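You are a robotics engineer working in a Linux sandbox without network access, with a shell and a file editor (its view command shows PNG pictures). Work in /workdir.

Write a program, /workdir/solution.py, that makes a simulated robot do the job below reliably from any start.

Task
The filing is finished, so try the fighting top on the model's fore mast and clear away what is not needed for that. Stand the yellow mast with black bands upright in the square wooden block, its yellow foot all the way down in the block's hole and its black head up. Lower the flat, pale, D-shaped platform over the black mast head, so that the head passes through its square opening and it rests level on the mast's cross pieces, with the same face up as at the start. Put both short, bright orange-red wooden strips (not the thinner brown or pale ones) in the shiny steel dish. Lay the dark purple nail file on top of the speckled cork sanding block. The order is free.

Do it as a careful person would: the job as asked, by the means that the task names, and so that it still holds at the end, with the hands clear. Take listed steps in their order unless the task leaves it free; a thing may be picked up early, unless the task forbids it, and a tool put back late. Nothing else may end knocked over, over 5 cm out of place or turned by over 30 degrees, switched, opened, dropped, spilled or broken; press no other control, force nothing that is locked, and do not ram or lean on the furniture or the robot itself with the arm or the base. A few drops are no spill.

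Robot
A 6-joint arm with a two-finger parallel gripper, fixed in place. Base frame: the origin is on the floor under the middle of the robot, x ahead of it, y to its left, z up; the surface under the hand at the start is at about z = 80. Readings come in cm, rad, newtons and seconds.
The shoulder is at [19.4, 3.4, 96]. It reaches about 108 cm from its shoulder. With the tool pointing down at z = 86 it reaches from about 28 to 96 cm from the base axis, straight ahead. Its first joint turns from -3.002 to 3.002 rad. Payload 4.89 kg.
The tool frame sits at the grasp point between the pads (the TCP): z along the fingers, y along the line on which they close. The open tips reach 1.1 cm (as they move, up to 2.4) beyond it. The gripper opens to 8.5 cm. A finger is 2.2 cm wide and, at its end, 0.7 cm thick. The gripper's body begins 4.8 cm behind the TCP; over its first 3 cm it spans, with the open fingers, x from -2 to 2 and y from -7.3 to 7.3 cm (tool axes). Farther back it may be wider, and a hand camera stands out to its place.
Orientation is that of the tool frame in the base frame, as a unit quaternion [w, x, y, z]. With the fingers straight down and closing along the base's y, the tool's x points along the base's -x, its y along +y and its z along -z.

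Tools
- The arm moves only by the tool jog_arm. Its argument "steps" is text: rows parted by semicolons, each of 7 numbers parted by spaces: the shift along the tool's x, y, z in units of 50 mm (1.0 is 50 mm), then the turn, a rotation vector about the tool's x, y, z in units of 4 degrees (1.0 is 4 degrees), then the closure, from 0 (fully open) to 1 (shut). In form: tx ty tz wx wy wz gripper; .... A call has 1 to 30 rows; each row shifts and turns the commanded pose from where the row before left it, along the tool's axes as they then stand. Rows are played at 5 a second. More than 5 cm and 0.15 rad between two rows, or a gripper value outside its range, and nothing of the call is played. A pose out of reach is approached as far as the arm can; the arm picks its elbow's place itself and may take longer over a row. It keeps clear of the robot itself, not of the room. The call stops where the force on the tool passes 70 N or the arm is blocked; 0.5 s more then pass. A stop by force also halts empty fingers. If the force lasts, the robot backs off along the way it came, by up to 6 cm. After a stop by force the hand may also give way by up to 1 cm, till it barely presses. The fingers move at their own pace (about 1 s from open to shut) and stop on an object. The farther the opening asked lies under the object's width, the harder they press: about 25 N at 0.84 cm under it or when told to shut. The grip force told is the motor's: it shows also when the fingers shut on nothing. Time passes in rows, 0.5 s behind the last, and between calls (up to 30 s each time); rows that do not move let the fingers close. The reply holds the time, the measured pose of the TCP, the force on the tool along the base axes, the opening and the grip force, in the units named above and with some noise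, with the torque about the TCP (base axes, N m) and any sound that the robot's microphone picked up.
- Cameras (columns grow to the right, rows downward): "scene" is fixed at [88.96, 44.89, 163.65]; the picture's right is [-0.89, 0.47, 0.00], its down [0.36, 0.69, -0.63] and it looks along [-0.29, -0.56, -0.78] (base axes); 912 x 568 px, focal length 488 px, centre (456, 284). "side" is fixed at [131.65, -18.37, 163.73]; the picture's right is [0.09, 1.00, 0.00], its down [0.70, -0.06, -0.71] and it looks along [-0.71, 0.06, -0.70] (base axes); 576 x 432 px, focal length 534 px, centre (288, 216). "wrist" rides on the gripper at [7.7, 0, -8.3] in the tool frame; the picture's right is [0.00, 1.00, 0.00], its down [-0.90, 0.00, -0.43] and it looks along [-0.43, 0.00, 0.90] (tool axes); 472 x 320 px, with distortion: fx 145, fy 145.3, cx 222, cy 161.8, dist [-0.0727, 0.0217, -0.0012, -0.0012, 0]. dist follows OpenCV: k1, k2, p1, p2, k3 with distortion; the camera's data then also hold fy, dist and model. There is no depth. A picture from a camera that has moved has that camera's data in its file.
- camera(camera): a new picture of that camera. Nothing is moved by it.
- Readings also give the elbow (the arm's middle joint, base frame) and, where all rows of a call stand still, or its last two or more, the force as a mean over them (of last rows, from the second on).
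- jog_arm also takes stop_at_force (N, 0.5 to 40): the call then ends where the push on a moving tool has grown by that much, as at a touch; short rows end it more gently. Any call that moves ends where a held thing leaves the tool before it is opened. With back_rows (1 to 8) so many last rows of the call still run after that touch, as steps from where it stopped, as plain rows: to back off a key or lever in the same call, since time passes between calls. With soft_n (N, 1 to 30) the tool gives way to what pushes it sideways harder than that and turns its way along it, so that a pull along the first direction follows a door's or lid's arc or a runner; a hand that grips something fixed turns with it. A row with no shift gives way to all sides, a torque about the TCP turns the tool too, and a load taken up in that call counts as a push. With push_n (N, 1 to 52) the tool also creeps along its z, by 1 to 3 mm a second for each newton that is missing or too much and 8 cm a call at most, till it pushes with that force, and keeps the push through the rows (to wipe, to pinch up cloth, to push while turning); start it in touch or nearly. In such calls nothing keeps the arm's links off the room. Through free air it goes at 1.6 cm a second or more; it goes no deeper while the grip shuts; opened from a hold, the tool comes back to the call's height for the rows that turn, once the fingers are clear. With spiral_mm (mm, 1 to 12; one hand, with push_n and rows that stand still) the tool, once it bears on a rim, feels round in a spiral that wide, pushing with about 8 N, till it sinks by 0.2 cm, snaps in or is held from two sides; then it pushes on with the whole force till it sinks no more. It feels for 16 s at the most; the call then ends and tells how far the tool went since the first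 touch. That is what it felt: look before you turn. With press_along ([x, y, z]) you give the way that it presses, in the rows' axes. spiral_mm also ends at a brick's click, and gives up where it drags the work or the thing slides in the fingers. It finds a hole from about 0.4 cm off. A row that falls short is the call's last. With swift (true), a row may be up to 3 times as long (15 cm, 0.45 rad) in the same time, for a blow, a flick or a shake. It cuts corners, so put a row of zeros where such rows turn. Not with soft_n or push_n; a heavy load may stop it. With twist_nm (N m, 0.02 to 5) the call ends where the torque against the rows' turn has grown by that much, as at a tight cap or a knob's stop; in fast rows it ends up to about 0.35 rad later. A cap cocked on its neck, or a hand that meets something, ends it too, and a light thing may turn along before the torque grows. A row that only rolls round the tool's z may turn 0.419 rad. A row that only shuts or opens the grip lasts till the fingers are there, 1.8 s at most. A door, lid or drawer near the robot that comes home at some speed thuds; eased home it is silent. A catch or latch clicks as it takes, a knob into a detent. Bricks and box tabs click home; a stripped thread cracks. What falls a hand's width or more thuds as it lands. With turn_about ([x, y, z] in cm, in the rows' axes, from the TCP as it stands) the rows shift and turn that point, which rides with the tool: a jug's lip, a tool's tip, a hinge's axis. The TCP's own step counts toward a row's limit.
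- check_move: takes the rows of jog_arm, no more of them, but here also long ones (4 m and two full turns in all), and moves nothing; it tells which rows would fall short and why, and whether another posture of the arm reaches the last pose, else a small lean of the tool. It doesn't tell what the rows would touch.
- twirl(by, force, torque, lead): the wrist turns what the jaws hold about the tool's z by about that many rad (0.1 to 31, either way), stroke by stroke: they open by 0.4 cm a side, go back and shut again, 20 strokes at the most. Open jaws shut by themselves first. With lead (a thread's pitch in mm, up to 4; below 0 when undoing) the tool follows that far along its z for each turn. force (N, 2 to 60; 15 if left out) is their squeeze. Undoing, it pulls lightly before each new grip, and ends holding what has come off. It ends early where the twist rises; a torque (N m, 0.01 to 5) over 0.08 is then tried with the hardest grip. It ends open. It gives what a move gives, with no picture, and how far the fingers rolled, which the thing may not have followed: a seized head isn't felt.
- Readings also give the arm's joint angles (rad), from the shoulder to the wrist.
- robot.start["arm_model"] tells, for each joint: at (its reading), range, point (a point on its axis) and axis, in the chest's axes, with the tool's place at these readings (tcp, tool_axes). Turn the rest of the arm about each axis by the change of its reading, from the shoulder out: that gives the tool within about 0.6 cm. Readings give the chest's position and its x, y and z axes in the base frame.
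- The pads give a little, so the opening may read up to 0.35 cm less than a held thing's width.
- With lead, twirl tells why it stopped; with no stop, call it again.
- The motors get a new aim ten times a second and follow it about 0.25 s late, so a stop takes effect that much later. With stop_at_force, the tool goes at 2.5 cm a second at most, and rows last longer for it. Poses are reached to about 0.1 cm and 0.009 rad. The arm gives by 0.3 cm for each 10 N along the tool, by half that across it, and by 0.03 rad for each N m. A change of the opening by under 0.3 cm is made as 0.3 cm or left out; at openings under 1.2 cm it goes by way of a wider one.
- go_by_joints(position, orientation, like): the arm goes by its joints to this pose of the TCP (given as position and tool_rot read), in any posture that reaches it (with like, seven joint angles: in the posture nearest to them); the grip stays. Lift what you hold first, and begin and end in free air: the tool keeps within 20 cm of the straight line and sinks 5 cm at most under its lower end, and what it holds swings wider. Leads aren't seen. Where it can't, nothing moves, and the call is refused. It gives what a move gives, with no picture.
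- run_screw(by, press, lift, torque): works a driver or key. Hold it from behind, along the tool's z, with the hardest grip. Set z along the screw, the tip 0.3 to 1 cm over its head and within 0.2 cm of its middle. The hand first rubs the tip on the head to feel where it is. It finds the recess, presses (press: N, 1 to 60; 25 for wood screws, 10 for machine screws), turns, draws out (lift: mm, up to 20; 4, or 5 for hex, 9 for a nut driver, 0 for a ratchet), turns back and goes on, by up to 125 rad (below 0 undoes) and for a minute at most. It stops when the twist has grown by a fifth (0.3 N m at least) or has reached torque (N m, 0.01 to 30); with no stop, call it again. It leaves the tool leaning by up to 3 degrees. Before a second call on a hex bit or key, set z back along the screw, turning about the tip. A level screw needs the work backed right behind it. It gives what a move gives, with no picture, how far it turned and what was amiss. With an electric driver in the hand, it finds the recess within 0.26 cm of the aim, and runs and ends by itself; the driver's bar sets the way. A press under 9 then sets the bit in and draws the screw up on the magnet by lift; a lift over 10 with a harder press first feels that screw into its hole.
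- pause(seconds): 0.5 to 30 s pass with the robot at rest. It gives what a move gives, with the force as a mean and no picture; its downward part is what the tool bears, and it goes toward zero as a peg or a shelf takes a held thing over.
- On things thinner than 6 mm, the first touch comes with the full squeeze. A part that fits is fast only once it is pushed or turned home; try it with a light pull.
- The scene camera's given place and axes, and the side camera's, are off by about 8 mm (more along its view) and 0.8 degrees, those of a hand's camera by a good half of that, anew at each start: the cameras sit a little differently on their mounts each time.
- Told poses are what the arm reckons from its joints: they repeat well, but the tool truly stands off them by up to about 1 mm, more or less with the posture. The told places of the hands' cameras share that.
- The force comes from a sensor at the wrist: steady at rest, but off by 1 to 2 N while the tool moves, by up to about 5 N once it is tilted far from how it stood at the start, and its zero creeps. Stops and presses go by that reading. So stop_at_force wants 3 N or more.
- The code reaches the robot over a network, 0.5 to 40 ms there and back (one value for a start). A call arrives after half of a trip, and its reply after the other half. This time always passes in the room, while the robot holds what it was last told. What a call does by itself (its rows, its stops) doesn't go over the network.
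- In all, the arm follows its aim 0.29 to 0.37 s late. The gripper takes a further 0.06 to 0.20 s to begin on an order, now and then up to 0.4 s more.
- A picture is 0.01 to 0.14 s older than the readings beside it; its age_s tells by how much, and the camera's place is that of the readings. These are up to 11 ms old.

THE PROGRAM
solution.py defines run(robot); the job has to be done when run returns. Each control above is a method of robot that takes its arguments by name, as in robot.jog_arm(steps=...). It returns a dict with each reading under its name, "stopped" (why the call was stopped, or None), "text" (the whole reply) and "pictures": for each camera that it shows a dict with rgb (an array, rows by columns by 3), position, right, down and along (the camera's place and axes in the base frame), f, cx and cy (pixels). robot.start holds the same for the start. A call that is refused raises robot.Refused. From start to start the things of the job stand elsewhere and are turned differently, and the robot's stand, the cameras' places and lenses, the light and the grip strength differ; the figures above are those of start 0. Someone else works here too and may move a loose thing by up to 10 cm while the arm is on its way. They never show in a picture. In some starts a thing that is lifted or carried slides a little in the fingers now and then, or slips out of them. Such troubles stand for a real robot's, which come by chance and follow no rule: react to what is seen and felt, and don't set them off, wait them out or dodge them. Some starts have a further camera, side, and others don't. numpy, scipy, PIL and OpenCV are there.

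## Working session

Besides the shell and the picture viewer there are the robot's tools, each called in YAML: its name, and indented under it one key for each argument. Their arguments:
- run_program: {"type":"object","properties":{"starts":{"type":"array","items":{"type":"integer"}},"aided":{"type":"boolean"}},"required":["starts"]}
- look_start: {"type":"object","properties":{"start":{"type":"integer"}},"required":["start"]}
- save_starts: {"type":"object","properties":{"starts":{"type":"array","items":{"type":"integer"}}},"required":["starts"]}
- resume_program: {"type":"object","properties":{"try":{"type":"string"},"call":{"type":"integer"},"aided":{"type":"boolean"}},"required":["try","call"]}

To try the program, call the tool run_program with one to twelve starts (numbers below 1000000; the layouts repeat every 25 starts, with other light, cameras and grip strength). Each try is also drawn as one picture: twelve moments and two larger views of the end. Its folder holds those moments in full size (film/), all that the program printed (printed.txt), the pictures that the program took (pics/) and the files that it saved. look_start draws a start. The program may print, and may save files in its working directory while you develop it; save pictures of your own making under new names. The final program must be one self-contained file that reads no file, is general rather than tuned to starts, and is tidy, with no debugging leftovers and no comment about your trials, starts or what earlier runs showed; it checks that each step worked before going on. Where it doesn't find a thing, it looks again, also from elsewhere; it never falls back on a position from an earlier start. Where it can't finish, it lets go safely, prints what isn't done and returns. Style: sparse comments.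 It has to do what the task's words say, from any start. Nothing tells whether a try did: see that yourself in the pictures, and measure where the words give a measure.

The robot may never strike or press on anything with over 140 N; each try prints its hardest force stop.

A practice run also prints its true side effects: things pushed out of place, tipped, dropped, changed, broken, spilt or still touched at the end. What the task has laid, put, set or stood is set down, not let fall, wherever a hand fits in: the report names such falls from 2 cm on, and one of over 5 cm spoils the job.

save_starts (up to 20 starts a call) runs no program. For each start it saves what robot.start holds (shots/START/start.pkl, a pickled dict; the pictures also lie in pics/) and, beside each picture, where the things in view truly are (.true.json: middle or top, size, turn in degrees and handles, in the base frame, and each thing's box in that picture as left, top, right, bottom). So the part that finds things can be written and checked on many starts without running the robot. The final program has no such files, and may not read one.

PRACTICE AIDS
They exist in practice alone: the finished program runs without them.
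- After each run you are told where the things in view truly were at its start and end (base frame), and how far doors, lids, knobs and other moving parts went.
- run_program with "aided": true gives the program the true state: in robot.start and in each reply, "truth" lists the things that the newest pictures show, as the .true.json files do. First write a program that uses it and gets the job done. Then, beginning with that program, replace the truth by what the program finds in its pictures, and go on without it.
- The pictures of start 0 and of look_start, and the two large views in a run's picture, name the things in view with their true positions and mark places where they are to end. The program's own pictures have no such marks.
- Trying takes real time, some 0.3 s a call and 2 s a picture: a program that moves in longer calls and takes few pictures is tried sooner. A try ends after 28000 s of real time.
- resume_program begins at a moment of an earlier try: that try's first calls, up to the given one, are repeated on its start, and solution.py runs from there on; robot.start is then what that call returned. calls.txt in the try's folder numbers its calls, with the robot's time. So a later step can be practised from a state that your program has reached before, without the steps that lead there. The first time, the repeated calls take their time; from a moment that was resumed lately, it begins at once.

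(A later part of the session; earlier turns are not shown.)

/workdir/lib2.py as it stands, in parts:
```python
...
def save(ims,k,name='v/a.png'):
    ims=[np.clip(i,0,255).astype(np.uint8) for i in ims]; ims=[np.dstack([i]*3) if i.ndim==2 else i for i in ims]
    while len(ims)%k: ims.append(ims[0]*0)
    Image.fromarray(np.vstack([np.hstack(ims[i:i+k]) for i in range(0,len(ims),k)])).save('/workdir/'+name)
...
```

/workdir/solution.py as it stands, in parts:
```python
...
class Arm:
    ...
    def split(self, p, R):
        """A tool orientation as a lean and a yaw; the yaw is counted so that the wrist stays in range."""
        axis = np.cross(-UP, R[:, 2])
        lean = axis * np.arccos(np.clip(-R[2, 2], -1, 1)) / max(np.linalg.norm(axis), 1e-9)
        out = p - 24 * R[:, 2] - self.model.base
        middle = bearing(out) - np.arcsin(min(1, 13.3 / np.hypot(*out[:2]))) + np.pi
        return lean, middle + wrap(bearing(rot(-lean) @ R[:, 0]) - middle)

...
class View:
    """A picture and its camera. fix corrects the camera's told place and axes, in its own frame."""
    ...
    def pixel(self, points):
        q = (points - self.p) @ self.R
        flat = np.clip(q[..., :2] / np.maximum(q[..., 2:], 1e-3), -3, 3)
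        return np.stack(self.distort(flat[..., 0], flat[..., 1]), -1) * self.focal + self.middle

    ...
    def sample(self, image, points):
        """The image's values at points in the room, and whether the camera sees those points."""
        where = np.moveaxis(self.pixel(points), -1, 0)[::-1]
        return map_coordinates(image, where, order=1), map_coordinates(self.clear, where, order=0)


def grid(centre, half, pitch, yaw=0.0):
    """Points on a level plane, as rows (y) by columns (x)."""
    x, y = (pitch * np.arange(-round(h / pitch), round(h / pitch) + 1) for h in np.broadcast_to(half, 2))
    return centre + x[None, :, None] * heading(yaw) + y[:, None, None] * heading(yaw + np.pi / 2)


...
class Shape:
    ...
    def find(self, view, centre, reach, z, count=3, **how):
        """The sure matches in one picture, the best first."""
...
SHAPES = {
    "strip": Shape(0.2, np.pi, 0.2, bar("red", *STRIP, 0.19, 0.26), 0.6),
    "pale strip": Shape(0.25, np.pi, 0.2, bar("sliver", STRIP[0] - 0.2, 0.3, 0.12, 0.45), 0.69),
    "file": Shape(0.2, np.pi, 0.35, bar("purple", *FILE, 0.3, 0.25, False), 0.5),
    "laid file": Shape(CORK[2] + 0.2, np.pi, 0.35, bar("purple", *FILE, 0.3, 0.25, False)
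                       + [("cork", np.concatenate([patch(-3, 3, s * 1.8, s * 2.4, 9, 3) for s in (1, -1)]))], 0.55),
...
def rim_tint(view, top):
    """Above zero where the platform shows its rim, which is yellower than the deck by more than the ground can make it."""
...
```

run_program:
  starts: [15,16,17,18,19]

```text
start 15: the program ran to its end; ended at 303 s after 171 calls; force stops 0; side effects: none; picture: runs/035_start15/film.png
truly, at the start (base frame, cm): fore mast middle [61.7, -4.8, 81.8], turned 45.0 degrees; mast block socket top [42.4, -28.3, 80.8], turned -135.0 degrees; fighting top middle [76.2, -27.1, 80.5], turned -131.0 degrees; mast crosstrees top [55.0, -11.5, 82.6], turned 45.0 degrees; notched trestletree middle [58.0, -48.2, 80.5], turned 161.0 degrees; parts dish top [17.6, -54.9, 81.0], turned -83.0 degrees; notched trestletree middle [70.1, -49.3, 80.5], turned 131.0 degrees; nail file middle [79.9, -23.5, 80.5], turned -57.0 degrees; sanding block middle [80.0, 24.3, 81.5], turned -67.0 degrees; pin vice middle [78.6, -16.3, 81.0], turned -67.0 degrees; glue tube cap middle [81.8, -15.2, 81.0], turned 174.0 degrees; glue tube middle [81.6, -17.1, 80.7], turned 174.0 degrees; mast holding block middle [42.4, -28.3, 82.1], turned -135.0 degrees
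truly, at the end (base frame, cm): fore mast middle [42.4, -28.3, 95.5], turned -135.0 degrees; mast block socket top [42.4, -28.3, 80.8], turned -135.0 degrees; fighting top middle [42.0, -28.2, 105.2], turned -135.0 degrees; mast crosstrees top [42.4, -28.3, 105.0], turned -135.0 degrees; notched trestletree middle [18.8, -54.5, 81.1], turned 100.0 degrees; parts dish top [17.6, -54.9, 81.0], turned -83.0 degrees; notched trestletree middle [16.3, -55.2, 81.1], turned 100.0 degrees; nail file middle [79.9, 23.9, 83.2], turned -67.0 degrees; sanding block middle [80.0, 24.3, 81.5], turned -68.0 degrees; mast holding block middle [42.4, -28.3, 82.1], turned -135.0 degrees; walnut batten middle [69.2, -28.5, 80.4], turned -174.0 degrees; empty zip bag middle [69.1, -36.5, 80.4], its own corners [[72.8, -29.6, 80.4], [60.7, -35.3, 80.4], [64.6, -43.7, 80.4], [76.8, -37.9, 80.4]], 100% lying open; drill switch middle [48.4, -70.0, 97.7], turned to -12.0 degrees (shut -12.0, open 12.0)
truly, parts that move: drill switch turns from -12 (shut) to 12 (open) degrees: -12 at the start, -12 to -12 on the way, -12 at the end; drill quill slides from 0 (shut) to 30 (open) mm: -0 at the start, -0 to -0 on the way, -0 at the end; drill feed lever turns from 0 (shut) to 60 (open) degrees: -0 at the start, -0 to -0 on the way, -0 at the end; drill chuck turns from 0 (shut) to 360 (open) degrees: 0 at the start, 0 to 0 on the way, 0 at the end; serving bobbin slides from 0 (shut) to 130 (open) mm: 0 at the start, 0 to 0 on the way, 0 at the end; serving lay shaft turns from 0 (shut) to 360 (open) degrees: -0 at the start, -0 to -0 on the way, -0 at the end; serving crank turns from 0 (shut) to 360 (open) degrees: -0 at the start, -0 to -0 on the way, -0 at the end; vice knob turns from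 0 (shut) to 2160 (open) degrees: 0 at the start, 0 to 0 on the way, 0 at the end
Done.

start 16: the program ran to its end; ended at 362 s after 212 calls; force stops 0; side effects: none; picture: runs/035_start16/film.png
truly, at the start (base frame, cm): fore mast middle [61.7, -4.8, 81.8], turned 45.0 degrees; mast block socket top [42.4, -28.3, 80.8], turned -135.0 degrees; fighting top middle [81.3, -39.3, 80.5], turned -127.0 degrees; mast crosstrees top [55.0, -11.5, 82.6], turned 45.0 degrees; notched trestletree middle [78.7, -43.1, 80.5], turned 139.0 degrees; parts dish top [28.5, -35.7, 81.0], turned -104.0 degrees; notched trestletree middle [70.9, -53.4, 80.5], turned 50.0 degrees; nail file middle [79.9, -23.5, 80.5], turned -57.0 degrees; sanding block middle [81.1, 20.3, 81.5], turned 154.0 degrees; mast holding block middle [42.4, -28.3, 82.1], turned -135.0 degrees; pin vice middle [78.6, -16.3, 81.0], turned -67.0 degrees; walnut batten middle [69.2, -28.5, 80.4], turned -174.0 degrees; glue tube middle [81.6, -17.1, 80.7], turned 174.0 degrees; black bottle cap middle [82.3, -22.2, 80.7], turned -135.0 degrees; marker cap middle [87.1, -12.6, 80.7], turned 111.0 degrees; paper scrap middle [84.4, -21.0, 80.4], its own corners [[83.5, -18.4, 80.3], [80.4, -22.0, 80.3], [86.4, -24.5, 80.4], [87.3, -20.9, 80.6]], 100% lying open
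truly, at the end (base frame, cm): fore mast middle [42.5, -28.3, 95.5], turned -135.0 degrees; mast block socket top [42.5, -28.3, 80.8], turned -135.0 degrees; fighting top middle [42.5, -28.1, 105.2], turned -135.0 degrees; mast crosstrees top [42.5, -28.3, 105.0], turned -135.0 degrees; notched trestletree middle [27.5, -36.2, 81.1], turned 120.0 degrees; parts dish top [28.5, -35.7, 81.0], turned -104.0 degrees; notched trestletree middle [29.5, -34.8, 81.1], turned 120.0 degrees; nail file middle [81.0, 20.1, 83.2], turned -26.0 degrees; sanding block middle [81.1, 20.3, 81.5], turned 154.0 degrees; mast holding block middle [42.5, -28.3, 82.1], turned -135.0 degrees; steel parts dish middle [28.5, -35.7, 81.5], turned -104.0 degrees; walnut batten middle [69.2, -28.5, 80.4], turned -174.0 degrees; empty zip bag middle [69.1, -36.5, 80.4], its own corners [[72.8, -29.6, 80.4], [60.7, -35.3, 80.4], [64.6, -43.7, 80.4], [76.8, -37.9, 80.4]], 100% lying open; drill switch middle [48.4, -70.0, 97.7], turned to -12.0 degrees (shut -12.0, open 12.0)
truly, parts that move: drill switch turns from -12 (shut) to 12 (open) degrees: -12 at the start, -12 to -12 on the way, -12 at the end; drill quill slides from 0 (shut) to 30 (open) mm: -0 at the start, -0 to -0 on the way, -0 at the end; drill feed lever turns from 0 (shut) to 60 (open) degrees: -0 at the start, -0 to -0 on the way, -0 at the end; drill chuck turns from 0 (shut) to 360 (open) degrees: 0 at the start, 0 to 0 on the way, 0 at the end
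Done.

start 17: the program ran to its end; ended at 446 s after 251 calls; force stops 0; side effects: none; picture: runs/035_start17/film.png
truly, at the start (base frame, cm): fore mast middle [58.1, -8.3, 81.8], turned 45.0 degrees; mast block socket top [38.9, -31.8, 80.8], turned -135.0 degrees; fighting top middle [72.7, -30.6, 80.5], turned -131.0 degrees; mast crosstrees top [51.4, -15.0, 82.6], turned 45.0 degrees; notched trestletree middle [54.8, -46.0, 80.5], turned -13.0 degrees; parts dish top [10.9, -47.4, 81.0], turned 11.0 degrees; notched trestletree middle [71.6, -55.4, 80.5], turned -44.0 degrees; nail file middle [76.4, -27.1, 80.5], turned -57.0 degrees; sanding block middle [84.2, 8.4, 81.5], turned -112.0 degrees; drill switch middle [44.8, -73.5, 97.7], turned to -12.0 degrees (shut -12.0, open 12.0); cotton rag middle [34.8, -62.8, 80.1], its own corners [[33.3, -53.6, 80.1], [33.2, -53.8, 80.3], [43.6, -64.6, 80.2], [43.7, -64.4, 80.1]], 52% lying open; drill feed lever middle [41.9, -79.7, 102.1], turned to -0.0 degrees (shut 0.0, open 60.0); drill quill middle [46.0, -77.1, 95.1], slid to -0.0 (shut 0.0, open 3.0); drill chuck middle [46.0, -77.1, 89.9], turned to 0.0 degrees (shut 0.0, open 360.0); steel parts dish middle [10.9, -47.4, 81.5], turned 11.0 degrees; mast holding block middle [38.9, -31.8, 82.1], turned -135.0 degrees
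truly, at the end (base frame, cm): fore mast middle [38.9, -31.8, 95.5], turned -134.0 degrees; fighting top middle [38.8, -31.7, 105.2], turned -135.0 degrees; mast crosstrees top [38.9, -31.8, 105.0], turned -134.0 degrees; notched trestletree middle [12.1, -47.2, 81.1], turned -80.0 degrees; parts dish top [10.9, -47.4, 81.0], turned 11.0 degrees; notched trestletree middle [9.6, -47.5, 81.1], turned -80.0 degrees; nail file middle [84.0, 9.0, 83.2], turned 67.0 degrees; sanding block middle [84.2, 8.4, 81.5], turned -112.0 degrees; mast holding block middle [38.9, -31.8, 82.1], turned -135.0 degrees; drill switch middle [44.8, -73.5, 97.7], turned to -12.0 degrees (shut -12.0, open 12.0); walnut batten middle [65.7, -32.1, 80.4], turned -174.0 degrees; empty zip bag middle [65.5, -40.0, 80.4], its own corners [[69.3, -33.1, 80.4], [57.1, -38.9, 80.4], [61.1, -47.2, 80.4], [73.2, -41.5, 80.4]], 100% lying open
truly, parts that move: drill switch turns from -12 (shut) to 12 (open) degrees: -12 at the start, -12 to -12 on the way, -12 at the end; drill feed lever turns from 0 (shut) to 60 (open) degrees: -0 at the start, -0 to -0 on the way, -0 at the end; drill quill slides from 0 (shut) to 30 (open) mm: -0 at the start, -0 to -0 on the way, -0 at the end; drill chuck turns from 0 (shut) to 360 (open) degrees: 0 at the start, 0 to 0 on the way, 0 at the end; serving lay shaft turns from 0 (shut) to 360 (open) degrees: -0 at the start, -0 to -0 on the way, -0 at the end; serving crank turns from 0 (shut) to 360 (open) degrees: -0 at the start, -0 to -0 on the way, -0 at the end; serving bobbin slides from 0 (shut) to 130 (open) mm: 0 at the start, 0 to 0 on the way, 0 at the end; vice knob turns from 0 (shut) to 2160 (open) degrees: 0 at the start, 0 to 0 on the way,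 0 at the end
Done.

start 18: the program ran to its end; ended at 338 s after 192 calls; force stops 0; side effects: none; picture: runs/035_start18/film.png
truly, at the start (base frame, cm): fore mast middle [61.7, -11.9, 81.8], turned 45.0 degrees; mast block socket top [42.4, -35.4, 80.8], turned -135.0 degrees; fighting top middle [81.2, -47.9, 80.5], turned 125.0 degrees; mast crosstrees top [55.0, -18.6, 82.6], turned 45.0 degrees; notched trestletree middle [62.8, -59.3, 80.5], turned 134.0 degrees; parts dish top [13.5, -52.1, 81.0], turned 162.0 degrees; notched trestletree middle [67.5, -28.4, 80.5], turned 42.0 degrees; nail file middle [79.9, -30.6, 80.5], turned -57.0 degrees; sanding block middle [83.7, 12.2, 81.5], turned -139.0 degrees; pin vice middle [78.6, -23.4, 81.0], turned -67.0 degrees; glue tube cap middle [81.8, -22.3, 81.0], turned 174.0 degrees; glue tube middle [81.6, -24.2, 80.7], turned 174.0 degrees; marker cap middle [87.1, -19.7, 80.7], turned 111.0 degrees
truly, at the end (base frame, cm): fore mast middle [42.4, -35.4, 95.5], turned -135.0 degrees; mast block socket top [42.4, -35.4, 80.8], turned -135.0 degrees; fighting top middle [42.3, -35.3, 105.2], turned 45.0 degrees; mast crosstrees top [42.4, -35.4, 105.0], turned -135.0 degrees; notched trestletree middle [14.7, -51.5, 81.1], turned 100.0 degrees; parts dish top [13.5, -52.1, 81.0], turned 162.0 degrees; notched trestletree middle [12.4, -52.3, 81.1], turned -80.0 degrees; nail file middle [84.2, 12.7, 83.2], turned 40.0 degrees; sanding block middle [83.7, 12.2, 81.5], turned -139.0 degrees; mast holding block middle [42.4, -35.4, 82.1], turned -135.0 degrees; drill switch middle [48.4, -77.1, 97.7], turned to -12.0 degrees (shut -12.0, open 12.0); walnut batten middle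 [69.2, -35.6, 80.4], turned -174.0 degrees; empty zip bag middle [69.1, -43.5, 80.4], its own corners [[72.8, -36.7, 80.4], [60.7, -42.4, 80.4], [64.6, -50.8, 80.4], [76.8, -45.0, 80.4]], 100% lying open
truly, parts that move: drill switch turns from -12 (shut) to 12 (open) degrees: -12 at the start, -12 to -12 on the way, -12 at the end; drill quill slides from 0 (shut) to 30 (open) mm: -0 at the start, -0 to -0 on the way, -0 at the end; drill feed lever turns from 0 (shut) to 60 (open) degrees: -0 at the start, -0 to -0 on the way, -0 at the end; drill chuck turns from 0 (shut) to 360 (open) degrees: 0 at the start, 0 to 0 on the way, 0 at the end; serving bobbin slides from 0 (shut) to 130 (open) mm: 0 at the start, 0 to 0 on the way, 0 at the end; serving lay shaft turns from 0 (shut) to 360 (open) degrees: -0 at the start, -0 to -0 on the way, -0 at the end; serving crank turns from 0 (shut) to 360 (open) degrees: -0 at the start, -0 to -0 on the way, -0 at the end; vice knob turns from 0 (shut) to 2160 (open) degrees: 0 at the start, 0 to 0 on the way, 0 at the end
Done.

start 19: the program ran to its end; ended at 694 s after 386 calls; force stops 0; side effects: none; picture: runs/035_start19/film.png
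truly, at the start (base frame, cm): fore mast middle [58.1, -8.3, 81.8], turned 45.0 degrees; mast block socket top [38.9, -31.8, 80.8], turned -135.0 degrees; fighting top middle [72.7, -30.6, 80.5], turned -131.0 degrees; mast crosstrees top [51.4, -15.0, 82.6], turned 45.0 degrees; notched trestletree middle [59.9, -54.5, 80.5], turned 78.0 degrees; parts dish top [20.2, -43.1, 81.0], turned 50.0 degrees; notched trestletree middle [73.5, -47.9, 80.5], turned -77.0 degrees; nail file middle [76.4, -27.0, 80.5], turned -57.0 degrees; sanding block middle [77.0, 21.9, 81.5], turned 50.0 degrees; mast holding block middle [38.9, -31.8, 82.1], turned -135.0 degrees; steel parts dish middle [20.2, -43.1, 81.5], turned 50.0 degrees; cotton rag middle [34.8, -62.8, 80.1], its own corners [[33.3, -53.6, 80.1], [33.2, -53.8, 80.3], [43.6, -64.6, 80.2], [43.7, -64.4, 80.1]], 52% lying open; drill switch middle [44.8, -73.5, 97.7], turned to -12.0 degrees (shut -12.0, open 12.0); empty zip bag middle [65.5, -40.0, 80.4], its own corners [[69.3, -33.1, 80.4], [57.1, -38.8, 80.4], [61.1, -47.2, 80.4], [73.2, -41.5, 80.4]], 100% lying open; walnut batten middle [65.7, -32.1, 80.4], turned -174.0 degrees; drill quill middle [46.0, -77.1, 95.1], slid to -0.0 (shut 0.0, open 3.0)
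truly, at the end (base frame, cm): fore mast middle [38.9, -31.8, 95.5], turned -135.0 degrees; mast block socket top [38.9, -31.8, 80.8], turned -135.0 degrees; fighting top middle [38.7, -31.8, 105.2], turned -135.0 degrees; mast crosstrees top [38.9, -31.8, 105.0], turned -135.0 degrees; notched trestletree middle [21.3, -42.9, 81.1], turned 110.0 degrees; parts dish top [20.2, -43.1, 81.0], turned 50.0 degrees; notched trestletree middle [19.0, -43.7, 81.1], turned -70.0 degrees; nail file middle [77.1, 22.1, 83.2], turned 50.0 degrees; sanding block middle [77.0, 21.9, 81.5], turned 50.0 degrees; mast holding block middle [38.9, -31.8, 82.1], turned -135.0 degrees; steel parts dish middle [20.2, -43.1, 81.5], turned 50.0 degrees; drill switch middle [44.8, -73.5, 97.7], turned to -12.0 degrees (shut -12.0, open 12.0); walnut batten middle [65.7, -32.1, 80.4], turned -174.0 degrees; empty zip bag middle [65.5, -40.1, 80.4], its own corners [[69.3, -33.2, 80.4], [57.1, -38.9, 80.4], [61.1, -47.3, 80.4], [73.3, -41.5, 80.4]], 100% lying open
truly, parts that move: drill switch turns from -12 (shut) to 12 (open) degrees: -12 at the start, -12 to -12 on the way, -12 at the end; drill quill slides from 0 (shut) to 30 (open) mm: -0 at the start, -0 to -0 on the way, -0 at the end; drill feed lever turns from 0 (shut) to 60 (open) degrees: -0 at the start, -0 to -0 on the way, -0 at the end; drill chuck turns from 0 (shut) to 360 (open) degrees: 0 at the start, 0 to 0 on the way, 0 at the end; serving lay shaft turns from 0 (shut) to 360 (open) degrees: -0 at the start, -0 to -0 on the way, -0 at the end; vice knob turns from 0 (shut) to 2160 (open) degrees: 0 at the start, 0 to 0 on the way, 0 at the end; vice jaw slides from 0 (shut) to 18 (open) mm: 0 at the start, 0 to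 0 on the way, 0 at the end; serving bobbin slides from 0 (shut) to 130 (open) mm: 0 at the start, 0 to 0 on the way, 0 at the end
Done.
```

View /workdir/runs/035_start19/film.png

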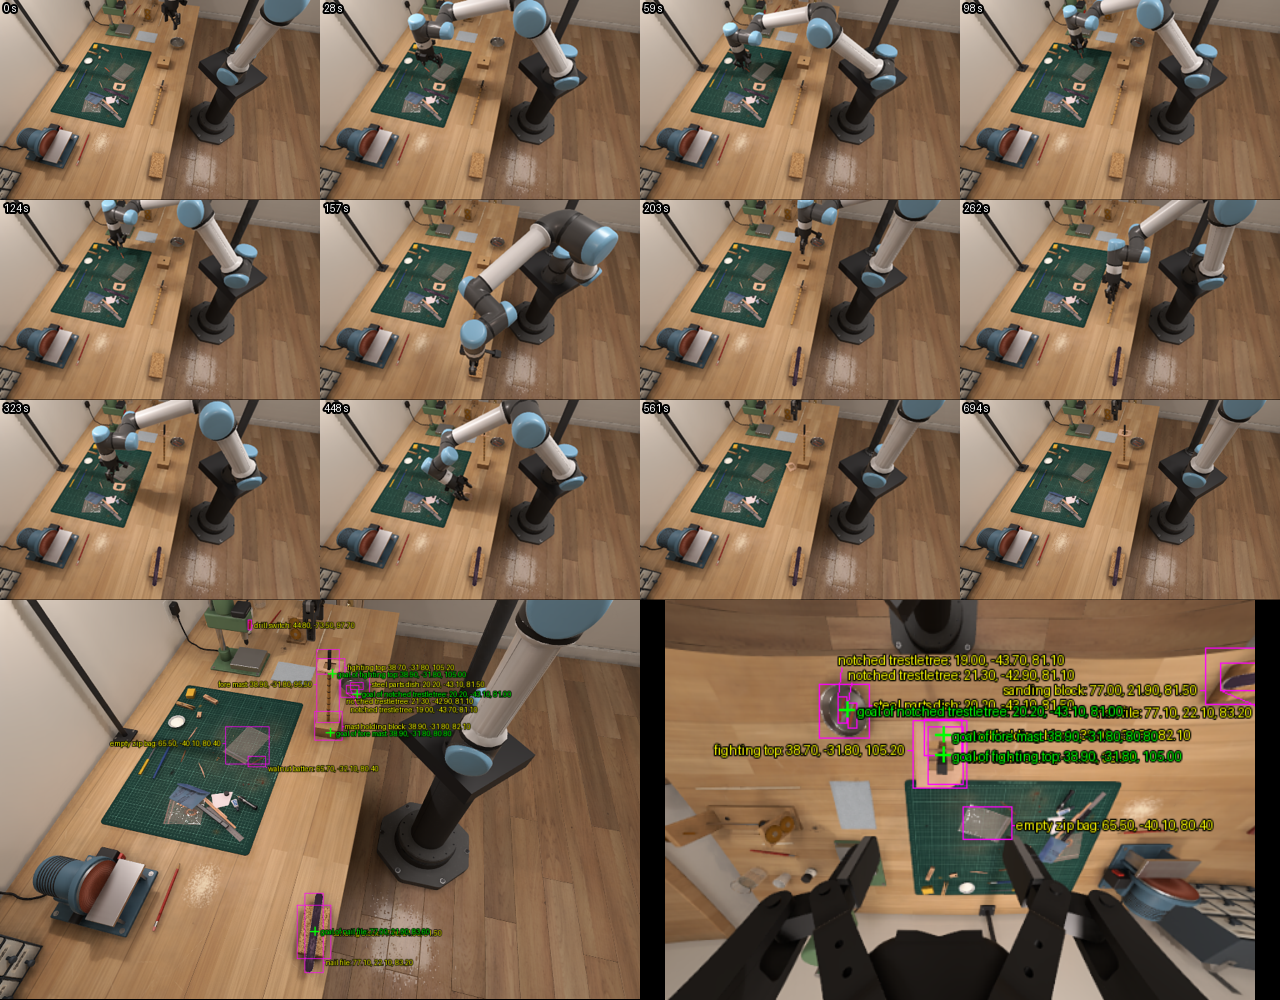

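```bash
cd /workdir && ls runs/035_start19 runs/035_start19/film; ls runs/035_start19/pics | tail -6; head -12 runs/035_start19/calls.txt | cut -c1-260; for s in 15 16 17 18 19; do echo $s $(grep -c "left the tool" runs/035_start$s/calls.txt) $(ls runs/035_start$s/pics/*.png | wc -l); done; cat runs/035_start19/pics/$(ls runs/035_start19/pics | grep json | tail -1) | head -c 700
```

```text
runs/035_start19:
calls.txt
film
film.png
pics
printed.txt
solution.py

runs/035_start19/film:
00_0s.png
01_28s.png
02_59s.png
03_98s.png
04_124s.png
05_157s.png
06_203s.png
07_262s.png
08_323s.png
09_448s.png
10_561s.png
11_694s.png
425_wrist.json
425_wrist.png
429_wrist.json
429_wrist.png
433_wrist.json
433_wrist.png
1 5.6 s jog_arm
2 5.6 s camera
3 8.9 s jog_arm
4 8.9 s camera
5 12.0 s jog_arm
6 12.0 s camera
7 14.8 s jog_arm
8 14.9 s camera
9 17.5 s jog_arm
10 17.6 s camera
11 21.6 s jog_arm
12 21.7 s camera
15 0 44
16 0 48
17 0 64
18 0 47
19 0 97
{"position": [36.03, -29.2, 125.04], "right": [0.6973, 0.7168, 0.0033], "down": [0.6455, -0.63, 0.4318], "along": [0.3115, -0.2989, -0.902], "f": 145.0, "cx": 222.0, "cy": 161.8, "fy": 145.3, "dist": [-0.0727, 0.0217, -0.0012, -0.0012, 0], "model": "radial", "age_s": 0.032}
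```

```bash
cd /workdir && cat > faces.py <<'E'
import sys,glob,json,re,numpy as np,cv2
from PIL import Image
import importlib.util
spec=importlib.util.spec_from_file_location('S','solution.py'); S=importlib.util.module_from_spec(spec); spec.loader.exec_module(S)
def load(f,wood=S.WOOD):
    d=json.load(open(f[:-4]+'.json')); d['rgb']=np.array(Image.open(f).convert('RGB')); return S.View(d,np.zeros(6),wood)
def crop(v,t):
    pts=S.grid(t.p,5,0.035,t.yaw); w=v.pixel(pts).astype(np.float32)
    im=cv2.remap(v.rgb,w[...,0],w[...,1],cv2.INTER_CUBIC)
    m=im[60:-60,60:-60].reshape(-1,3); hi=np.percentile(m,90,axis=0)
    return np.clip((im/hi-0.55)/0.55*255,0,255).astype(np.uint8)
rows=[]
for a in sys.argv[1:]:
    run,x0,y0,x1,y1=a.split(':'); d='runs/'+run.replace('s','_start'); fs=sorted(glob.glob(d+'/pics/*wrist.png'),key=lambda f:int(re.findall(r'(\d+)_wrist',f)[0]))
    s=[]
    for f in fs[:8]:
        v=load(f,np.zeros(3)); pts=S.grid(np.array([float(x1)+12,float(y1)+12,80.]),(14,3),0.5,np.pi/4)
        r=[v.sample(i,pts) for i in (v.red,v.blue,v.light)]; s.append(np.stack([q[0] for q in r],-1)[r[0][1]>0])
    wood=np.median(np.concatenate(s),0); sh=S.SHAPES['top']; out=[]
    for (x,y,z),order,far in (((float(x0),float(y0),80.5),fs,17),((float(x1),float(y1),105.2),fs[::-1],30)):
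        c=np.array([x,y,z]); n=0
        for f in order:
            p=np.array(json.load(open(f[:-4]+'.json'))['position'])
            if np.linalg.norm(p-c)>far+6: continue
            v=load(f,wood); fit=sh.find(v,c,2.5,z,1)
            if fit:
                im=crop(v,fit[0]); t=S.rim_tint(v,fit[0]); cv2.putText(im,f'{run} {f.split("/")[-1][:3]} z{z:.0f} {t:.3f}',(4,16),0,0.5,(0,0,255),1); out.append(im); print(run,f.split('/')[-1],z,round(fit[0].score,2),round(float(t),3)); n+=1
                if n>=1: break
        if not n: out.append(np.zeros((287,287,3),np.uint8))
    rows.append(np.vstack(out))
Image.fromarray(np.hstack(rows)).save('v/a.png')
E
python3 -W ignore faces.py 035s15:76.2:-27.1:42.0:-28.2 035s16:81.3:-39.3:42.5:-28.1 035s17:72.7:-30.6:38.8:-31.7 035s18:81.2:-47.9:42.3:-35.3 035s19:72.7:-30.6:38.7:-31.8
```

```text
035s15 015_wrist.png 80.5 0.95 0.016
035s15 204_wrist.png 105.2 0.74 0.005
035s16 027_wrist.png 80.5 0.84 0.018
035s16 248_wrist.png 105.2 0.72 0.035
035s17 015_wrist.png 80.5 0.92 0.011
035s17 291_wrist.png 105.2 0.86 -0.001
035s18 123_wrist.png 80.5 0.93 0.003
035s18 226_wrist.png 105.2 0.85 0.002
035s19 015_wrist.png 80.5 0.96 0.024
035s19 433_wrist.png 105.2 0.8 0.027
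```

View /workdir/v/a.png

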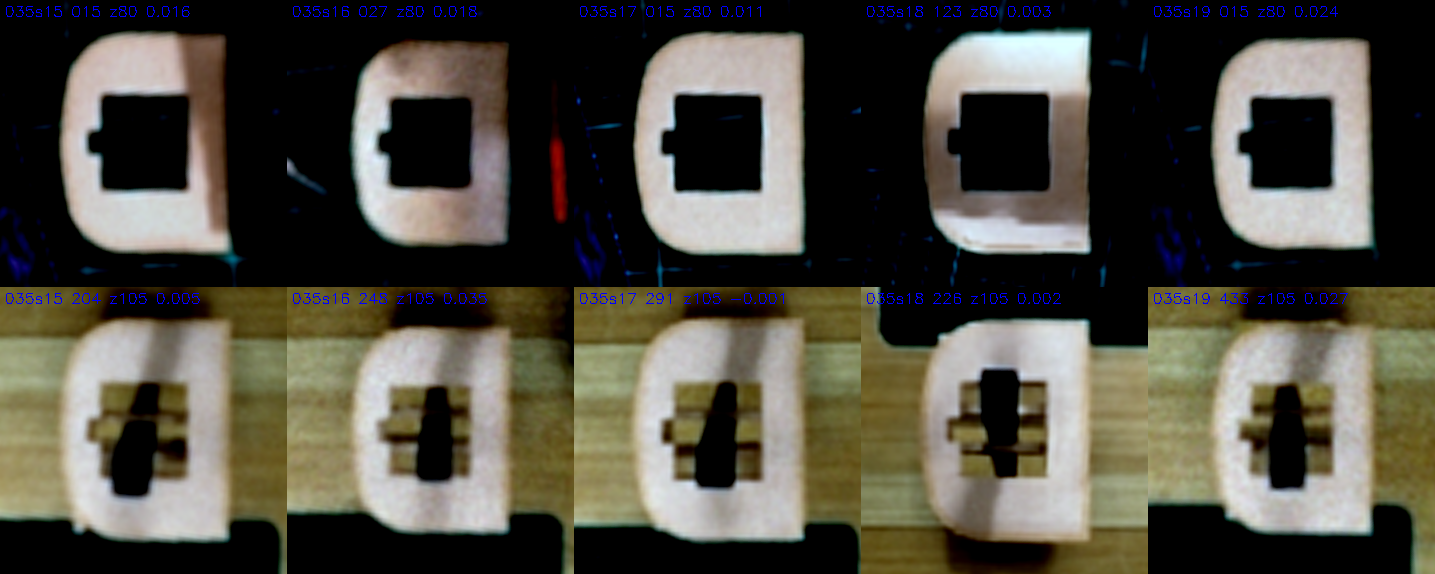

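```bash
cd /workdir && cat > sheet.py <<'E'
import sys,glob,re,json,numpy as np,cv2
from PIL import Image
run=sys.argv[1]; a=int(sys.argv[2]); b=int(sys.argv[3]); d='runs/'+run.replace('s','_start')
fs=sorted(glob.glob(d+'/pics/*wrist.png'),key=lambda f:int(re.findall(r'(\d+)_wrist',f)[0]))
ts=[l.split()[1] for l in open(d+'/calls.txt') if 'camera' in l]
fs=fs[len(fs)-len(ts):]
ims=[]
for k,(f,t) in list(enumerate(zip(fs,ts)))[a:b]:
    im=np.array(Image.open(f).convert('RGB'))[20:270,90:350]; im=cv2.resize(im,(195,188),interpolation=cv2.INTER_AREA)
    p=json.load(open(f[:-4]+'.json'))['position']
    cv2.putText(im,f'{k} t{float(t):.0f} {p[0]:.0f},{p[1]:.0f},{p[2]:.0f}',(2,184),0,0.45,(255,255,0),1); ims.append(im)
while len(ims)%8: ims.append(ims[0]*0)
Image.fromarray(np.vstack([np.hstack(ims[i:i+8]) for i in range(0,len(ims),8)])).save(sys.argv[4])
E
python3 sheet.py 035s17 8 64 v/a.png; python3 sheet.py 035s19 32 96 v/b.png
```

```text
(no output)
```

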